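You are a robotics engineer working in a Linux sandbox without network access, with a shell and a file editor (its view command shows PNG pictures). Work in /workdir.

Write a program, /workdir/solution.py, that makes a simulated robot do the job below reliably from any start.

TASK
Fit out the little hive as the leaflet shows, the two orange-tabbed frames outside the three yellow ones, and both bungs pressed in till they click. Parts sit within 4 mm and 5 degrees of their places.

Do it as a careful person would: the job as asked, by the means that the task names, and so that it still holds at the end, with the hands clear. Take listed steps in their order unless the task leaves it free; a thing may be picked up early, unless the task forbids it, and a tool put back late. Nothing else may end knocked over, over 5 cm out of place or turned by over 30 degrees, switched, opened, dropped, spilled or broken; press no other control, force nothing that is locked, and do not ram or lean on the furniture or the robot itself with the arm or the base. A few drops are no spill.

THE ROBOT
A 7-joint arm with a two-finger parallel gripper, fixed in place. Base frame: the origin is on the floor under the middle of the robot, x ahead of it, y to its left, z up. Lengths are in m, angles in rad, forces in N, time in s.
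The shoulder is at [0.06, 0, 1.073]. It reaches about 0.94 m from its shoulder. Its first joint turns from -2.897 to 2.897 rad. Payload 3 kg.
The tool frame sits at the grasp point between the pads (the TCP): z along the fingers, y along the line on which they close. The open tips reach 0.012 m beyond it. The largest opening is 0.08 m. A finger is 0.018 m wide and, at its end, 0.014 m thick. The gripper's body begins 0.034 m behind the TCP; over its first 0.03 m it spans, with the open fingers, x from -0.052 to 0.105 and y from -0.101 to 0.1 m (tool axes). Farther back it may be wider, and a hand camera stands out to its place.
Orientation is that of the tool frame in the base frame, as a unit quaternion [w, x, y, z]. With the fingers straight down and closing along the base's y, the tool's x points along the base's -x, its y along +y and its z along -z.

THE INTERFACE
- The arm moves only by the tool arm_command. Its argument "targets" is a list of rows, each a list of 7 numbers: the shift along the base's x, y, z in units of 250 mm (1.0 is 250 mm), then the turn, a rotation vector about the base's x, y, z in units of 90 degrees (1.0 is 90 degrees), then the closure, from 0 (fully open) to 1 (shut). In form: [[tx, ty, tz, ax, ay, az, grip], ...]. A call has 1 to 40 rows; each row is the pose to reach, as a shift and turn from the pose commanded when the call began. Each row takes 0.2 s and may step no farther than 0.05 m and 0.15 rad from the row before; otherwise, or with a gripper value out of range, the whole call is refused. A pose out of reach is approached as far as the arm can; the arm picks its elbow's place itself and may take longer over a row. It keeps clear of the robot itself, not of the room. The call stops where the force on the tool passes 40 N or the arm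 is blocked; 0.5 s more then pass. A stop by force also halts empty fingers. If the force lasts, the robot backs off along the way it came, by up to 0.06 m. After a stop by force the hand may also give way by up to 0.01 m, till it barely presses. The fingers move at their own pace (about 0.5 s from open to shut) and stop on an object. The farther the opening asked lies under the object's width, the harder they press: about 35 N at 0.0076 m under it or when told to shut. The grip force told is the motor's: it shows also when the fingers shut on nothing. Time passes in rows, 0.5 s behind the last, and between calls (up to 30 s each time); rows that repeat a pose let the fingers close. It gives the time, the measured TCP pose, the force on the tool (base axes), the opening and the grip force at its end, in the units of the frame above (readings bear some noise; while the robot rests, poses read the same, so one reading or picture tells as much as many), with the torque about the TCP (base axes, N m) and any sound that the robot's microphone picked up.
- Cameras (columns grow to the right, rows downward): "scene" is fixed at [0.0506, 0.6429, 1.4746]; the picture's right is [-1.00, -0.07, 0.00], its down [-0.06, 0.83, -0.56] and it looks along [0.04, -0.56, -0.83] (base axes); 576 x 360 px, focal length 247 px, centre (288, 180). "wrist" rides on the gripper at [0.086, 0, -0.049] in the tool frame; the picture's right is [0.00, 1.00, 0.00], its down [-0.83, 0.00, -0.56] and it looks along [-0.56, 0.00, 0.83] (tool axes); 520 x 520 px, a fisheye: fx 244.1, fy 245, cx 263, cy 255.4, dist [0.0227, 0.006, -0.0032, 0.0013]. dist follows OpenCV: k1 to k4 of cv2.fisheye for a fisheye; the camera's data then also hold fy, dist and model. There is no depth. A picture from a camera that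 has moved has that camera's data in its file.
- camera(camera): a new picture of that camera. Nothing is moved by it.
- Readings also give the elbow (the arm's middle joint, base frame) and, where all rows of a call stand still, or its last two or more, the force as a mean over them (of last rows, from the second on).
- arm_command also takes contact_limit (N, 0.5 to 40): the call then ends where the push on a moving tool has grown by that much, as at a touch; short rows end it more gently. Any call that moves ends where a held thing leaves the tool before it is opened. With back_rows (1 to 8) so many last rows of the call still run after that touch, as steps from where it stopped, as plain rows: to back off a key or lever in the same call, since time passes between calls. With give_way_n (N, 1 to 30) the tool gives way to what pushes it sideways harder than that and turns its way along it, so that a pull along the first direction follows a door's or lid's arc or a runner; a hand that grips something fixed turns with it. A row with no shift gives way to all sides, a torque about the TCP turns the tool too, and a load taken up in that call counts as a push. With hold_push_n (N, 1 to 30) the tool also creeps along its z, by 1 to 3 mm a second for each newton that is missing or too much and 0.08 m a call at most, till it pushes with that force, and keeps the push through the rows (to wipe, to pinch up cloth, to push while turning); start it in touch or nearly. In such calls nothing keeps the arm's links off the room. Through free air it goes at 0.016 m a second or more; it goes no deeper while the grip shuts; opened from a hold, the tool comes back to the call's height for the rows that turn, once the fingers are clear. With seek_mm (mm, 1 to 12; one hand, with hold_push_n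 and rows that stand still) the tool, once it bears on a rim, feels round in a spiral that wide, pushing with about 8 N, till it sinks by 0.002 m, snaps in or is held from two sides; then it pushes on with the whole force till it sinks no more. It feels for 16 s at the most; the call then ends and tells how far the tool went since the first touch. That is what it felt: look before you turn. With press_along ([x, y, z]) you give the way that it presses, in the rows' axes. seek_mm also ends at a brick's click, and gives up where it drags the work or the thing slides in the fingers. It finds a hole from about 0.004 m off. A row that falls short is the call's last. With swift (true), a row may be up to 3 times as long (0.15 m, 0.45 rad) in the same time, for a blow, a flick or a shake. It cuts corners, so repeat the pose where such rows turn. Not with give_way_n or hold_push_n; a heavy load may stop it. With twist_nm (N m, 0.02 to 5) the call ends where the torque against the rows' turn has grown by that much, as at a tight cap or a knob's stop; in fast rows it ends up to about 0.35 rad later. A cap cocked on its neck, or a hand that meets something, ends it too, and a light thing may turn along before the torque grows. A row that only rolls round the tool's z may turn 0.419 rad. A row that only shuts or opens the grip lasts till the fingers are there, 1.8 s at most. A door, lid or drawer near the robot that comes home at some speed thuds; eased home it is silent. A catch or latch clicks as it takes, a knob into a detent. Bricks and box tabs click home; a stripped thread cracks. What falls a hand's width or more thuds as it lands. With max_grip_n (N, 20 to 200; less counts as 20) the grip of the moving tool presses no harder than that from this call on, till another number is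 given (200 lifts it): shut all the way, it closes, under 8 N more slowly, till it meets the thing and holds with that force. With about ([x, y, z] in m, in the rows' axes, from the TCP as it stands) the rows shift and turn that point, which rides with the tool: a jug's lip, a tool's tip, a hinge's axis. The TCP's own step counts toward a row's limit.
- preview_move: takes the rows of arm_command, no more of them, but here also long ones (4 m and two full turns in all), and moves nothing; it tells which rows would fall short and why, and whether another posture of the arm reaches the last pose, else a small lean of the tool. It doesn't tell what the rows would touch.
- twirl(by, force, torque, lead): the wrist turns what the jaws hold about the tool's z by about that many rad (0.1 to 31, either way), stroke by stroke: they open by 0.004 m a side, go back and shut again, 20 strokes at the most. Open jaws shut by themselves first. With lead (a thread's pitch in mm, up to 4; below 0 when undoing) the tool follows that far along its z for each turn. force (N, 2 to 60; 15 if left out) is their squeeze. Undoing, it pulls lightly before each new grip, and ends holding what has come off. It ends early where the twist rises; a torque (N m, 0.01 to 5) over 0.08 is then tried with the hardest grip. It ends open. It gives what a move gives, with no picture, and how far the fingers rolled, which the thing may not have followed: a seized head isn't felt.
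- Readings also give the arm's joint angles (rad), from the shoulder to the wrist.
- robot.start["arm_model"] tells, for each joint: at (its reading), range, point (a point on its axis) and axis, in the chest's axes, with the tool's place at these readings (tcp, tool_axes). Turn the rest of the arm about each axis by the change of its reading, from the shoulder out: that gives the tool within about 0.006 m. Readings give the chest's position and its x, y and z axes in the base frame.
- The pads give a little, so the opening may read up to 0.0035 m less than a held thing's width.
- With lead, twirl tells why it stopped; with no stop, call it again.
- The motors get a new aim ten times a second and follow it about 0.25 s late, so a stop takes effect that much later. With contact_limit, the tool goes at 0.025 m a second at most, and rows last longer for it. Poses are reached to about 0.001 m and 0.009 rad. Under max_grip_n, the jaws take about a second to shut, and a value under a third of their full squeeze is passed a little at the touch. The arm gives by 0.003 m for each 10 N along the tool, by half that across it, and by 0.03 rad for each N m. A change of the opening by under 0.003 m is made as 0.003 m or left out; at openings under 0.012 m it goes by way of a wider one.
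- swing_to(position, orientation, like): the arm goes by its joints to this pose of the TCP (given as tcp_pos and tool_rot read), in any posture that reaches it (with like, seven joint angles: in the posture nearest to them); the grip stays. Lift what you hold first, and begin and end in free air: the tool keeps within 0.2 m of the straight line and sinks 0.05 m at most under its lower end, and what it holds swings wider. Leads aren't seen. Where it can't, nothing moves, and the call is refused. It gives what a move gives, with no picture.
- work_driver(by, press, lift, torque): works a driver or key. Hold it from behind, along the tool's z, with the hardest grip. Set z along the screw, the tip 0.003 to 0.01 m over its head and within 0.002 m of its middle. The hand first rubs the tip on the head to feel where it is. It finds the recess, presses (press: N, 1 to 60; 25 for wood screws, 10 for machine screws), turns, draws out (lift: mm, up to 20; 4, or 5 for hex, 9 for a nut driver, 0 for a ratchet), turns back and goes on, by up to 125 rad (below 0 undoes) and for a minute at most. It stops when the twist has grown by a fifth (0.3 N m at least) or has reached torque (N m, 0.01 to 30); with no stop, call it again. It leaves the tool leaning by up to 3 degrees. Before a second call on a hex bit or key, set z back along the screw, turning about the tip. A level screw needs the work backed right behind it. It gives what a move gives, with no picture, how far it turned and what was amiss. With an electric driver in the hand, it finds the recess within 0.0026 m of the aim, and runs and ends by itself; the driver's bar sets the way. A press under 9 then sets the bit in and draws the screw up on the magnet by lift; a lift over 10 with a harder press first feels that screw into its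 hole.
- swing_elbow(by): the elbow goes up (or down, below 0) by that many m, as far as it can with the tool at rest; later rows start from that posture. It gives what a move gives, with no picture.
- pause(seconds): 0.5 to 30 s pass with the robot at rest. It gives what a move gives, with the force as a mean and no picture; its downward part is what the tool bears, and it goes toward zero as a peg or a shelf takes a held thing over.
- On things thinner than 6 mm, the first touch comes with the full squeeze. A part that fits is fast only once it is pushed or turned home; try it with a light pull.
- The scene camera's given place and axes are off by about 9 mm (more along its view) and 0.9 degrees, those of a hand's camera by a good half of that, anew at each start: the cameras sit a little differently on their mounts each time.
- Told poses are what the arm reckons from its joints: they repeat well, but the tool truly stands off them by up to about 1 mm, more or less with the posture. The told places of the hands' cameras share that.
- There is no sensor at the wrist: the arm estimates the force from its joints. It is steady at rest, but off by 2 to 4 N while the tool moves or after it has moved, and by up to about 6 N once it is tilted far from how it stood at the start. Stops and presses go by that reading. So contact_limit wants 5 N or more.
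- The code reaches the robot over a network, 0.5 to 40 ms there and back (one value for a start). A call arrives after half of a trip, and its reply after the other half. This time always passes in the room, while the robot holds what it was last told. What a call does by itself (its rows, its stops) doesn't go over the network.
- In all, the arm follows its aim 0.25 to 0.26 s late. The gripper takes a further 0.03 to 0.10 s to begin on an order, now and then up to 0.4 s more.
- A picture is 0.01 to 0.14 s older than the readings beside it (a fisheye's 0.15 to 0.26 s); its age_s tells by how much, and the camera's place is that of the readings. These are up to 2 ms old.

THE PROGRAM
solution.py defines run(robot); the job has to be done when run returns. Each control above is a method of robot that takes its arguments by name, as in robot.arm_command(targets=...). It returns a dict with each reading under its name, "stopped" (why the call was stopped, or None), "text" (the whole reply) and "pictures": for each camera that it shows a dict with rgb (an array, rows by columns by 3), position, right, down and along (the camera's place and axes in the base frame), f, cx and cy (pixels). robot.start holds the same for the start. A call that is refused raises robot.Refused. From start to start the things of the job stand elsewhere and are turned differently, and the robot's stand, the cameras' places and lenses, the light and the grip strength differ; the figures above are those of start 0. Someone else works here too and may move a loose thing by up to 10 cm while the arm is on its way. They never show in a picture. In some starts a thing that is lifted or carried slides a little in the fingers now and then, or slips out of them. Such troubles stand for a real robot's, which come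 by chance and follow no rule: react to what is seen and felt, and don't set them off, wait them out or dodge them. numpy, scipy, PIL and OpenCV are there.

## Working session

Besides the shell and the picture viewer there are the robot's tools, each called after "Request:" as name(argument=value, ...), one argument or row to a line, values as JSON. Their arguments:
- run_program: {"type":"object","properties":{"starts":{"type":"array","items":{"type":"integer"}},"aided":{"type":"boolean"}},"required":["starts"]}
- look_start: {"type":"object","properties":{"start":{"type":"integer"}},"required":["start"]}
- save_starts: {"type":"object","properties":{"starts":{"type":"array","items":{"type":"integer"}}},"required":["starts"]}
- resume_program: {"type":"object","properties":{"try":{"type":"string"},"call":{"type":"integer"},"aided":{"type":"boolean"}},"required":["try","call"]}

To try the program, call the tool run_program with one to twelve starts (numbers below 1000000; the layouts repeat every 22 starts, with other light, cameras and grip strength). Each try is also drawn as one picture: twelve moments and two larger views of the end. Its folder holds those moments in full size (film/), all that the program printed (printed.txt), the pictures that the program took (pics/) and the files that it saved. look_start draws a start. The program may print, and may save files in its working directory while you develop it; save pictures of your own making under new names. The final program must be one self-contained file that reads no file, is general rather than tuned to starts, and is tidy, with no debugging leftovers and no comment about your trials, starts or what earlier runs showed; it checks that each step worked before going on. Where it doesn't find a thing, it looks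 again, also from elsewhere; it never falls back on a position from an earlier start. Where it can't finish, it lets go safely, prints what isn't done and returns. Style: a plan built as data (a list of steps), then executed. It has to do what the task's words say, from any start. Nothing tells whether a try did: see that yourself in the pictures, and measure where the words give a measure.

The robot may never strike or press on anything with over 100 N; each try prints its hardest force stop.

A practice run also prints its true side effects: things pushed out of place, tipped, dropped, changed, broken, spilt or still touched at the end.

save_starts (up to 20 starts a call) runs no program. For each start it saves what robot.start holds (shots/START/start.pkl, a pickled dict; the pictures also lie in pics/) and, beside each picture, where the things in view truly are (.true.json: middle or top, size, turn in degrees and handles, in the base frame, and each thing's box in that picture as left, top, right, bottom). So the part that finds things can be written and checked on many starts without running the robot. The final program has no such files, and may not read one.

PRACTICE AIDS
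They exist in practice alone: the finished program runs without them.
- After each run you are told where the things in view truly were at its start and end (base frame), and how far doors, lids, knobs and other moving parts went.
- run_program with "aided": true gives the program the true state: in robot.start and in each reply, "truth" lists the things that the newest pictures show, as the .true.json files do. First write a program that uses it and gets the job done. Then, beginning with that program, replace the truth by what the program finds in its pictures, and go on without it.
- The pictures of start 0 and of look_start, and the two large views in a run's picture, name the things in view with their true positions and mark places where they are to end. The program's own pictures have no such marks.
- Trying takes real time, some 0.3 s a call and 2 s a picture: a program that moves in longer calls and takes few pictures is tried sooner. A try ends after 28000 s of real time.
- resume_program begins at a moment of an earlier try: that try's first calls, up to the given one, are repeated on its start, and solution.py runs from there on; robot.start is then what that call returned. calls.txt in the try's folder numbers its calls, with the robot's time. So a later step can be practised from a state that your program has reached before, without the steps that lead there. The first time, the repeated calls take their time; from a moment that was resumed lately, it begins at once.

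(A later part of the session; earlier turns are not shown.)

View /workdir/dev/m.png

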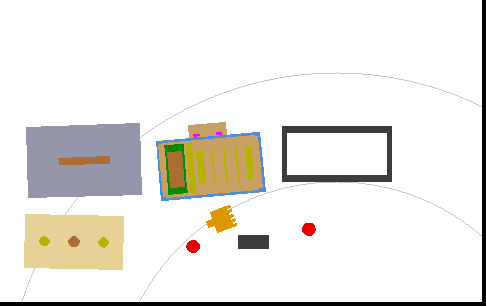

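```bash
cd /workdir; ls; wc -l src/*.py; cat src/a_geometry.py src/b_models.py
```

```text
dev
log.txt
pics
runs
shots
solution.py
src
start0
   216 src/a_geometry.py
   225 src/b_models.py
   269 src/c_vision.py
   291 src/d_search.py
   179 src/e_arm.py
   351 src/f_bench.py
   256 src/g_planner.py
   329 src/h_job.py
    62 src/i_plan.py
  2178 total
"""Fit out the little hive as its leaflet shows.

The hand camera is calibrated on the spot, and every thing is found by fitting
a model of its edges to the pictures.  Grips are chosen by checking reach and
clearance against those models.  The job itself is the list PLAN near the end.
"""
import copy
import itertools
from dataclasses import dataclass, field, replace
from functools import cached_property

import cv2
import numpy as np
from numpy.linalg import inv
from scipy.ndimage import distance_transform_cdt, gaussian_filter
from scipy.optimize import least_squares
from scipy.spatial import ConvexHull, cKDTree
from scipy.spatial.transform import Rotation

MM = 0.001
DEG = np.pi / 180
def log(*a): print(*[np.round(np.array(x, float), 2).tolist() if isinstance(x, (float, np.floating, np.ndarray)) else x for x in a], file=open("log.txt", "a"), flush=True) #DEV
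def off(a, b): return np.r_[(inv(a) @ b)[:3, 3] / MM, rotvec(inv(a) @ b) / DEG].round(1) #DEV


# ---------------------------------------------------------------- poses

def shift(x=0.0, y=0.0, z=0.0):
    pose = np.eye(4)
    pose[:3, 3] = x, y, z
    return pose


def at(x, y, z):
    """A shift given in mm."""
    return shift(x * MM, y * MM, z * MM)


def turn(x=0.0, y=0.0, z=0.0):
    """The pose that turns by this rotation vector."""
    pose = np.eye(4)
    pose[:3, :3] = cv2.Rodrigues(np.array([x, y, z], float))[0]
    return pose


def apply(pose, points):
    return points @ pose[:3, :3].T + pose[:3, 3]


def apply_each(poses, points):
    return points @ poses[:, :3, :3].transpose(0, 2, 1) + poses[:, None, :3, 3]


def rotvec(pose):
    return Rotation.from_matrix(pose[:3, :3]).as_rotvec()


def heading(pose, axis=0):
    return np.arctan2(pose[1, axis], pose[0, axis])


def wrap(angle):
    return (angle + np.pi) % (2 * np.pi) - np.pi


def unit(vectors):
    return vectors / (np.linalg.norm(vectors, axis=-1, keepdims=True) + 1e-12)


def turned_up(pose, up, about):
    """The pose, turned about a point of its own frame till a direction of that frame points straight up."""
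    now, point = pose[:3, :3] @ up, apply(pose, about)
    axis = np.cross(now, (0, 0, 1))
    return shift(*point) @ turn(*(unit(axis) * np.arctan2(np.linalg.norm(axis), now[2]))) @ shift(*-point) @ pose


def apart(a, b):
    """Distance and angle between two poses."""
    return np.linalg.norm(a[:3, 3] - b[:3, 3]), np.linalg.norm(rotvec(inv(a) @ b))


# ---------------------------------------------------------------- shapes

def box(colour, x, y, z):
    """A convex piece.  Sizes are in mm; a single number is a half width."""
    spans = [(-s, s) if np.isscalar(s) else s for s in (x, y, z)]
    return colour, np.array(list(itertools.product(*spans)), float)


def prism(colour, axis, span, outline):
    """An outline in the other two axes, drawn out along one axis."""
    return colour, np.array([np.insert(np.array(p, float), axis, s) for s in span for p in outline])


def rod(colour, *rings, x=0.0):
    """A round piece, given by its rings (radius, z)."""
    return colour, np.array([(x + r * np.cos(a), r * np.sin(a), z) for r, z in rings for a in np.arange(24) * 15 * DEG])


def mirrored(axis, *pieces):
    sign = np.where(np.arange(3) == axis, -1, 1)
    return [*pieces, *[(colour, corners * sign) for colour, corners in pieces]]


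class Shape:
    """A rigid thing made of convex pieces, with points along its edges and on its faces."""

    def __init__(self, pieces, pitch=3.0):
        self.colours = np.array([colour for colour, _ in pieces])
        self.pieces = [corners * MM for _, corners in pieces]
        self.corners = np.vstack(self.pieces)
        self.low, self.high = self.corners.min(0), self.corners.max(0)
        self.middle = (self.low + self.high) / 2
        self.radius = np.linalg.norm(self.corners - self.middle, axis=1).max()
        hulls = [ConvexHull(corners) for corners in self.pieces]
        planes = [np.unique(hull.equations.round(7), axis=0) for hull in hulls]
        self.planes = np.vstack(planes)
        self.first = np.cumsum([0] + [len(p) for p in planes[:-1]])
        self._sample_edges(hulls, pitch * MM)
        self._sample_faces(hulls, pitch * MM)
        self.balance = self.face.mean(0)

    def _sample_edges(self, hulls, pitch):
        rows = []
        for owner, hull in enumerate(hulls):
            for i, j in ((i, j) for i, near in enumerate(hull.neighbors) for j in near if j > i):
                one, two = hull.equations[i, :3], hull.equations[j, :3]
                if one @ two < 0.9999:
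                    a, b = hull.points[np.intersect1d(hull.simplices[i], hull.simplices[j])]
                    count = max(1, round(np.linalg.norm(b - a) / pitch))
                    rows += [np.r_[a + (b - a) * (k + 0.5) / count, unit(b - a), one, two, owner]
                             for k in range(count)]
        rows = np.array(rows)
        points, one, two = rows[:, :3], rows[:, 6:9], rows[:, 9:12]
        own = self.colours[rows[:, 12].astype(int)]
        beyond = [self.colour_at(points + 0.15 * MM * way) for way in (one - two, two - one, one + two)]
        seam = ((beyond[0] == own) & (beyond[1] == "") | (beyond[1] == own) & (beyond[0] == "")) & (beyond[2] == "")
        buried = (beyond[0] != "") & (beyond[1] != "") & (beyond[2] != "")
        keep = ~seam & ~buried
        self.edge, self.tangent, self.one, self.two = points[keep], rows[keep, 3:6], one[keep], two[keep]
        self.smooth = (self.one * self.two).sum(1) > 0.95
        self.outline = np.vstack([self.corners, self.edge])

    def _sample_faces(self, hulls, pitch):
        random = np.random.default_rng(0)
        points, normals, colours = [], [], []
        for colour, hull in zip(self.colours, hulls):
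            for (a, b, c), plane in zip(hull.points[hull.simplices], hull.equations):
                area = np.linalg.norm(np.cross(b - a, c - a)) / 2
                weights = random.dirichlet((1.5, 1.5, 1.5), int(area / (1.6 * pitch) ** 2 + random.random()))
                points += list(weights @ (a, b, c))
                normals += [plane[:3]] * len(weights)
                colours += [colour] * len(weights)
        points, normals = np.array(points), np.array(normals)
        keep = self.distance(points + 0.15 * MM * normals) > 0
        self.face, self.normal, self.face_colour = points[keep], normals[keep], np.array(colours)[keep]

    def _gaps(self, points):
        return np.maximum.reduceat(points @ self.planes[:, :3].T + self.planes[:, 3], self.first, axis=-1)

    def distance(self, points):
        """How far the points lie outside, at the least; below zero inside."""
        return self._gaps(points).min(-1)

    def colour_at(self, points):
        gaps = self._gaps(points)
        return np.where(gaps.min(1) < 0, self.colours[gaps.argmin(1)], "")

    def first_hit(self, eye, points, grow=-0.05 * MM):
        """The share of the way from the eye to each point that is free of the shape, and the piece that ends it."""
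        rays = points - eye
        nearest = np.clip(rays @ (self.middle - eye) / (rays * rays).sum(1), 0, 1)
        close = np.linalg.norm(eye + nearest[:, None] * rays - self.middle, axis=1) < self.radius + grow + MM
        share, piece = np.ones(len(points)), np.zeros(len(points), int)
        if close.any():
            outside = (self.planes[:, :3] @ eye + self.planes[:, 3] - grow).astype(np.float32)
            rate = (rays[close] @ self.planes[:, :3].T + 1e-12).astype(np.float32)
            crossing = -outside / rate
            enters = np.maximum(np.maximum.reduceat(np.where(rate < 0, crossing, 0), self.first, axis=1), 0)
            leaves = np.minimum.reduceat(np.where(rate > 0, crossing, 1), self.first, axis=1)
            enters[enters >= np.minimum(leaves, 1)] = 1
            share[close], piece[close] = enters.min(1), enters.argmin(1)
        return share, piece

    def hides(self, eye, points, grow=-0.05 * MM):
        """Which of the points can't be seen from the eye."""
        return self.first_hit(eye, points, grow)[0] < 1

    def shows_edges(self, eye):
        """Which of the edge points show as edges from the eye."""
        sight = unit(eye - self.edge)
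        one, two = (sight * self.one).sum(1), (sight * self.two).sum(1)
        able = np.where(self.smooth, one * two <= 0, np.maximum(one, two) > 0.02)
        able &= np.abs((sight * self.tangent).sum(1)) < 0.97
        able[able] = ~self.hides(eye, self.edge[able] + 0.5 * MM * sight[able])
        return able


def gap(one, two, enough=15 * MM):
    """The clearance between two placed shapes, as far as it matters; below zero where they overlap."""
    (a, pose_a), (b, pose_b) = one, two
    least = enough
    if np.linalg.norm(apply(pose_a, a.middle) - apply(pose_b, b.middle)) < a.radius + b.radius + enough:
        b_in_a = inv(pose_a) @ pose_b
        corners = apply(b_in_a, b.corners)
        if (corners.min(0) < a.high + enough).all() and (corners.max(0) > a.low - enough).all():
            for shape, points in ((a, apply(b_in_a, b.outline)), (b, apply(inv(b_in_a), a.corners))):
                points = points[((points > shape.low - enough) & (points < shape.high + enough)).all(1)]
                least = min(least, shape.distance(points).min(initial=enough))
    return least


def clearance(parts, others):
    return min([gap(part, other) for part in parts for other in others], default=1.0)


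# ---------------------------------------------------------------- the hand and the kit

PALM = Shape([
    ("hand", np.array([(a * x, b * y, z) for x, y, z in ((18, 96, -34), (22, 101, -42), (32, 101, -106))
                       for a in (-1, 1) for b in (-1, 1)], float)),
    box("hand", (-53, -20), 18, (-82, -45.5)),
    prism("hand", 1, (-14, 14), [(86, -47), (106, -59), (122, -80), (104, -92), (28, -106), (25, -90)]),
    prism("hand", 2, (-150, -106), [(-48, 48), (20, 102), (48, 48), (48, -48), (-50, -85), (-85, -50)]),
    box("hand", 62, 62, (-270, -150))], pitch=6)
FINGER = Shape([
    box("hand", 9, (0, 14), (-6, 12)),
    prism("hand", 0, (-10.5, 10.5), [(3, -6), (14, -6), (26, -22), (26, -34), (3, -34)])], pitch=3)

SPACERS = ((-110, -104), (-82, -75), (-53, -46), (-24, -17), (5, 12), (34, 41), (55, 60), (106, 110))
FRONT_PIECES = [box("wood", 45, (-102, -70), (2, 14)), box("white", (-93, -67), (-70.5, -70), (52, 80))]
HIVE_FRONT = Shape(FRONT_PIECES)
HIVE_BLOCK = Shape([box("blue", 123, 69, (0, 130))], pitch=20)
HIVE = Shape([
    box("wood", 124, 70, (0, 14)), *FRONT_PIECES,
    *mirrored(0, box("blue", (118, 124), 70, (14, 131)), box("wood", (110, 118), 64, (14, 122)),
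              box("metal", (26.5, 33), (-75.5, -70), (14, 50)),
              box("metal", (20, 33), (-78.5, -75.5), (14, 46))),
    *mirrored(1, box("blue", 118, (64, 70), (14, 131)), box("wood", 110, (59, 64), (14, 122)),
              box("wood", 110, (50, 59), (14, 96)),
              *[prism("wood", 1, (50, 59), [(a, 96), (a, 101), ((a + b) / 2, 105.5), (b, 101), (b, 96)])
                for a, b in SPACERS])], pitch=4)
SLOTS = (-93, -64, -35, -6, 23, 47.5, 83)


def frame_shape(tab, wax, thickness):
    return Shape([box("wood", 10, 58, (69.3, 79.7)), box(tab, 4.5, 15, (79.7, 94)),
                  *mirrored(1, box("wood", 7, (39, 45), (0, 69.3))), box("wood", 4.6, 39, (0, 6)),
                  box(wax, thickness / 2, 39, (6, 69.3))])


GRID = Shape([box("grey", 6, 58, (75.3, 85.7)), box("grey", 4.5, 15, (85.7, 100)), box("stripes", 1.5, 47, (0, 75.3))])
FEEDER = Shape([
    box("green", 19, 44, (0, 3)),
    *mirrored(0, box("green", (19, 21.8), 47, (0, 37.5))),
    *mirrored(1, box("green", 19, (44, 47), (0, 37.5)), box("green", 21.8, (47, 58), (27, 37.5)),
              box("green", 11.8, (44, 50), (37.5, 52)))])
FLOAT = Shape([box("cork", 16.2, 41.5, (0, 12)), rod("cork", (6, 10), (6, 44), (4, 46))], pitch=2.5)
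GATE = Shape([
    box("gold", 25.3, (-4, 0), (10, 50)),
    *[box("gold", (x - 2.5, x + 2.5), (-4, 0), (0.7, 10)) for x in (-23, -11.5, 0, 11.5, 23)],
    box("gold", 7.5, (-24, -4), (36, 50)), box("gold", 7.5, (-24, -14), (50, 66))], pitch=2)
CROWN = Shape([box("pine", 117, 63, (0, 8)), rod("cork", (12, 6), (12, 26), (8.5, 29)),
               *[rod("hole", (11, 7.9), (11, 8.1), x=x) for x in (-70, 70)]], pitch=4)
BUNG = Shape([rod("cork", (8.8, 0), (10.3, 2), (10.3, 7)),
              rod("red", (15, 7), (15, 19.5), (14.7, 20.7), (14.1, 21.8), (13, 23))], pitch=2)
ROOF = Shape([
    *mirrored(0, box("blue", (126, 131), 76.5, (0, 30))), *mirrored(1, box("blue", 126, (71.5, 76.5), (0, 30))),
    prism("blue", 0, (-131, 131), [(-76.5, 30), (76.5, 30), (0, 51)]),
    *mirrored(1, prism("slate", 0, (-135, 135), [(0, 51.3), (0, 54.3), (84, 32.5), (84, 29.5)]),
              prism("cork", 0, (-60, 60), [(0, 54.3), (0, 74), (7.7, 74), (7.7, 52.3)]))], pitch=3)
RACK = Shape([
    *mirrored(1, box("dark", 65, (120, 130), (0, 80))),
    *mirrored(0, box("dark", (51, 65), 120, (62, 80)), box("dark", (60, 65), 118, (80, 85.5)),
              *[box("dark", (51, 60), (y - 4, y + 4), (80, 85.5)) for y in range(-114, 115, 38)])], pitch=4)
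HOLDER = Shape([box("dark", 16, 35, (0, 6)), *mirrored(0, box("dark", (2.75, 12), 35, (6, 26)))], pitch=2.5)


def hand_parts(tool, opening):
    return [(PALM, tool), (FINGER, tool @ shift(y=opening / 2)),
            (FINGER, tool @ turn(z=np.pi) @ shift(y=opening / 2))]


def grounded(shape, pose, level=0.0):
    """The pose, raised or lowered till the shape's lowest corner is on the level."""
    return shift(z=level - apply(pose, shape.corners)[:, 2].min()) @ pose


def resting(shape, x=0, y=0):
    """The pose in which the shape, turned by so many degrees, lies on the level z = 0 with its middle over the origin."""
    pose = turn(x * DEG, y * DEG)
    return grounded(shape, shift(*-apply(pose, shape.middle)) @ pose)


@dataclass(eq=False)
class Grip:
    """Where the tool is in a thing's frame, how wide the thing is there, and how little the grip is liked.

    A grip that isn't square to the thing's faces will do for dragging only.
    """
    pose: np.ndarray
    width: float
    cost: float
    square: bool = True


def pinch(centre, azimuth, width, cost=0.0, backs=(0, 3), leans=range(-180, 180, 15)):
    """The grips that close on this spot along a level line: from all round that line, camera to either side."""
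    line = at(*centre) @ turn(z=(azimuth - 90) * DEG)
    return [Grip(line @ turn(y=np.pi + lean * DEG) @ turn(z=side) @ shift(z=-back * MM), width * MM, cost + 0.06 * back)
            for lean in leans for side in (0, np.pi) for back in backs]


def roof_drags():
    """Grips on the roof's handle, rolled over its farther top edge.  They reach where square grips don't."""
    grips = []
    for x, side, roll, lean in itertools.product((0, -48, 48), (-1, 1), (0, 8, 15, 22, 30), range(-40, 41, 10)):
        bite = 14 - 0.28 * roll
        width = (16 + bite * np.sin(roll * DEG)) / np.cos(roll * DEG)
        tip = 9 * abs(np.sin(lean * DEG)) + 12 * np.cos(lean * DEG)
        edge = at(x, 8 * side, 74) @ turn(x=side * roll * DEG)
        grips += [Grip(edge @ grip.pose, grip.width, 0.5 + abs(x) / 150 + roll / 15, square=False)
                  for grip in pinch((0, -side * width / 2, tip - bite), 90, width, 0, (0,), (lean,))]
    return grips


def odd_grips(shape, count=7000, most=450):
    """Grips on two opposite sides of any of the shape's pieces, from any side: for a thing that has fallen."""
    random = np.random.default_rng(4)
    pad = np.array([(x, 0, z) for x in np.linspace(-8, 8, 6) for z in np.linspace(-5, 11, 6)]) * MM
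    grips = []
    for (colour, corners), axis in itertools.product(zip(shape.colours, shape.pieces), range(3)):
        low, high = corners.min(0), corners.max(0)
        width = high[axis] - low[axis]
        if not 5.5 * MM < width < 70 * MM or colour == "comb":
            continue
        line = np.eye(3)[axis] * random.choice([-1, 1], (count, 1))
        along = unit(np.cross(line, random.normal(size=(count, 3))))
        places = np.where(line, (low + high) / 2, random.uniform(low - 8 * MM, high + 8 * MM, (count, 3)))
        poses = np.tile(np.eye(4), (count, 1, 1))
        poses[:, :3] = np.stack([np.cross(line, along), line, along, places], -1)
        one, two = (shape.distance(apply_each(poses, pad + (0, side * (width / 2 - MM), 0))) < 0 for side in (-1, 1))
        bites = (one & two).mean(1)
        fingers = np.vstack([apply(pose, finger.outline) for finger, pose in hand_parts(np.eye(4), width + 3 * MM)[1:]])
        fitting = (Grip(pose, width, 2 * max(0.6 - bite, 0) + np.linalg.norm(apply(inv(pose), shape.balance)[::2]) / 0.15)
                   for pose, bite in zip(poses, bites)
                   if bite > 0.2 and shape.distance(apply(pose, fingers)).min() > 0.5 * MM
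                   and gap((PALM, pose), (shape, np.eye(4))) > 2 * MM)
        grips += itertools.islice(fitting, most)
    return grips


@dataclass
class Kind:
    """A sort of thing.

    colours: what it is told by.  lies: how it is turned when at rest, the handiest way first.  stowed: how it is kept.
    twins: the turns that leave it looking the same.  long: it shows little of how it lies along the fingers' x.
    """
    shape: Shape
    colours: tuple
    grips: list = field(default_factory=list)
    lies: tuple = ((0, 0),)
    stowed: list = field(default_factory=list)
    twins: list = field(default_factory=lambda: [np.eye(4), turn(z=np.pi)])
    round: bool = False
    long: bool = False

    @cached_property
    def rests(self):
        return [resting(self.shape, *angles) for angles in self.lies]

    @cached_property
    def all_grips(self):
        return self.grips + [replace(grip, cost=grip.cost + 0.5) for grip in odd_grips(self.shape)]

    @cached_property
    def landings(self):
        """The ways to set it down: (rest, tilted pose from which it drops into that rest, cost)."""
        landings = []
        for (rank, rest), twin in itertools.product(enumerate(self.rests), self.twins):
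            if not any(np.allclose((rest @ twin)[2], other[2], atol=0.01) for other, _, _ in landings):
                landings.append((rest @ twin, rest @ twin, 0.2 * rank))
                for axis in np.array([(1, 0), (-1, 0), (0, 1), (0, -1)]) * DEG:
                    tilted = [grounded(self.shape, turn(*(axis * angle)) @ rest @ twin) for angle in range(0, 91, 5)]
                    rising = np.diff([apply(pose, self.shape.balance)[2] for pose in tilted]) > 0
                    safe = int(0.62 * np.argmin(np.r_[rising, False]))
                    landings += [(rest @ twin, tilted[k], 0.2 * rank + 0.3 + 0.1 * k) for k in range(2, safe + 1, 2)]
        return landings

    def same(self, a, b, distance, angle):
        """Whether two poses are alike, twins aside."""
        if np.linalg.norm(apply(a, self.shape.middle) - apply(b, self.shape.middle)) > distance:
            return False
        if self.round:
            return a[:3, 2] @ b[:3, 2] > np.cos(angle)
        return apart(self.nearest(a, b), b)[1] < angle

    def nearest(self, pose, other):
        """The twin of the pose that is turned most like the other."""
        return max((pose @ twin for twin in self.twins), key=lambda twin: np.trace(twin[:3, :3].T @ other[:3, :3]))


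def hanging_kind(shape, colours, lies):
    top = shape.high[2] / MM
    return Kind(shape, colours, pinch((0, 0, top - 1.3), 90, 30), lies, [at(0, 0, 104 - top)])


KINDS = {
    "hive": Kind(HIVE, ("blue",), [g for y in (-64.5, 64.5) for g in pinch((0, y, 120), 90, 11, 0, (0,), (-15, 0, 15))],
                 twins=[np.eye(4)]),
    "rack": Kind(RACK, ("dark",)),
    "holder": Kind(HOLDER, ("dark",)),
    "orange frame": hanging_kind(frame_shape("orange", "comb", 14), ("orange", "wood"), ((0, 0), (0, 87.5))),
    "yellow frame": hanging_kind(frame_shape("yellow", "sheet", 2), ("yellow", "wood"), ((0, 0), (0, 87.5))),
    "grid": hanging_kind(GRID, ("grey",), ((0, 86.6),)),
    "feeder": Kind(FEEDER, ("green",),
                   pinch((0, 45.5, 51), 0, 24) + pinch((0, -45.5, 51), 0, 24) + pinch((0, 0, 28), 0, 44),
                   ((0, 0), (0, 90), (180, 0))),
    "float": Kind(FLOAT, ("cork",),
                  [g for azimuth in (0, 45, 90, 135) for g in pinch((0, 0, 39), azimuth, 12, 0.2 * (azimuth != 90), (0, 4, 9))],
                  ((0, 0), (0, 90), (0, 109))),
    "gate": Kind(GATE, ("gold",),
                 pinch((0, -19, 62), 0, 15, 0, (0, 3, 6), range(-60, 100, 5))
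                 + pinch((0, -11, 61.5), 0, 15, 0.3, (0,), (-105, -90, -75))
                 + [g for z in (40, 30, 18) for g in pinch((0, -2, z), 0, 51, (40 - z) / 50, (0, 4))]
                 + [Grip(at(0, 0, 25) @ turn(x=-np.pi / 2) @ g.pose, g.width, g.cost) for g in pinch((0, 0, 0), 90, 50, 0.6)],
                 ((90, 0), (61, 0), (-90, 0)), twins=[np.eye(4)]),
    "crown board": Kind(CROWN, ("pine",),
                        [g for azimuth in (0, 45, 90, 135)
                         for g in pinch((0, 0, 22), azimuth, 24, 0.3 * (azimuth != 0), leans=range(-45, 46, 15))]),
    "bung": Kind(BUNG, ("red",),
                 [g for azimuth in range(0, 180, 10) for g in pinch((0, 0, 21.5), azimuth, 30, 0, (0, 2), range(-180, 180, 10))],
                 ((0, 0), (48.5, 0), (90, 0), (180, 0)), twins=[turn(z=a * DEG) for a in range(0, 360, 40)], round=True),
    "roof": Kind(ROOF, ("slate", "cork"), pinch((0, 0, 68), 90, 16, 0, (0, 2), range(-40, 41, 10)) + roof_drags(),
                 long=True),
}
# Once the crown board is on, the hive is dragged by that board's knob.
KNOB_GRIPS = pinch((0, 0, 144), 90, 24, 0, (0,), (-15, 0, 15))
```

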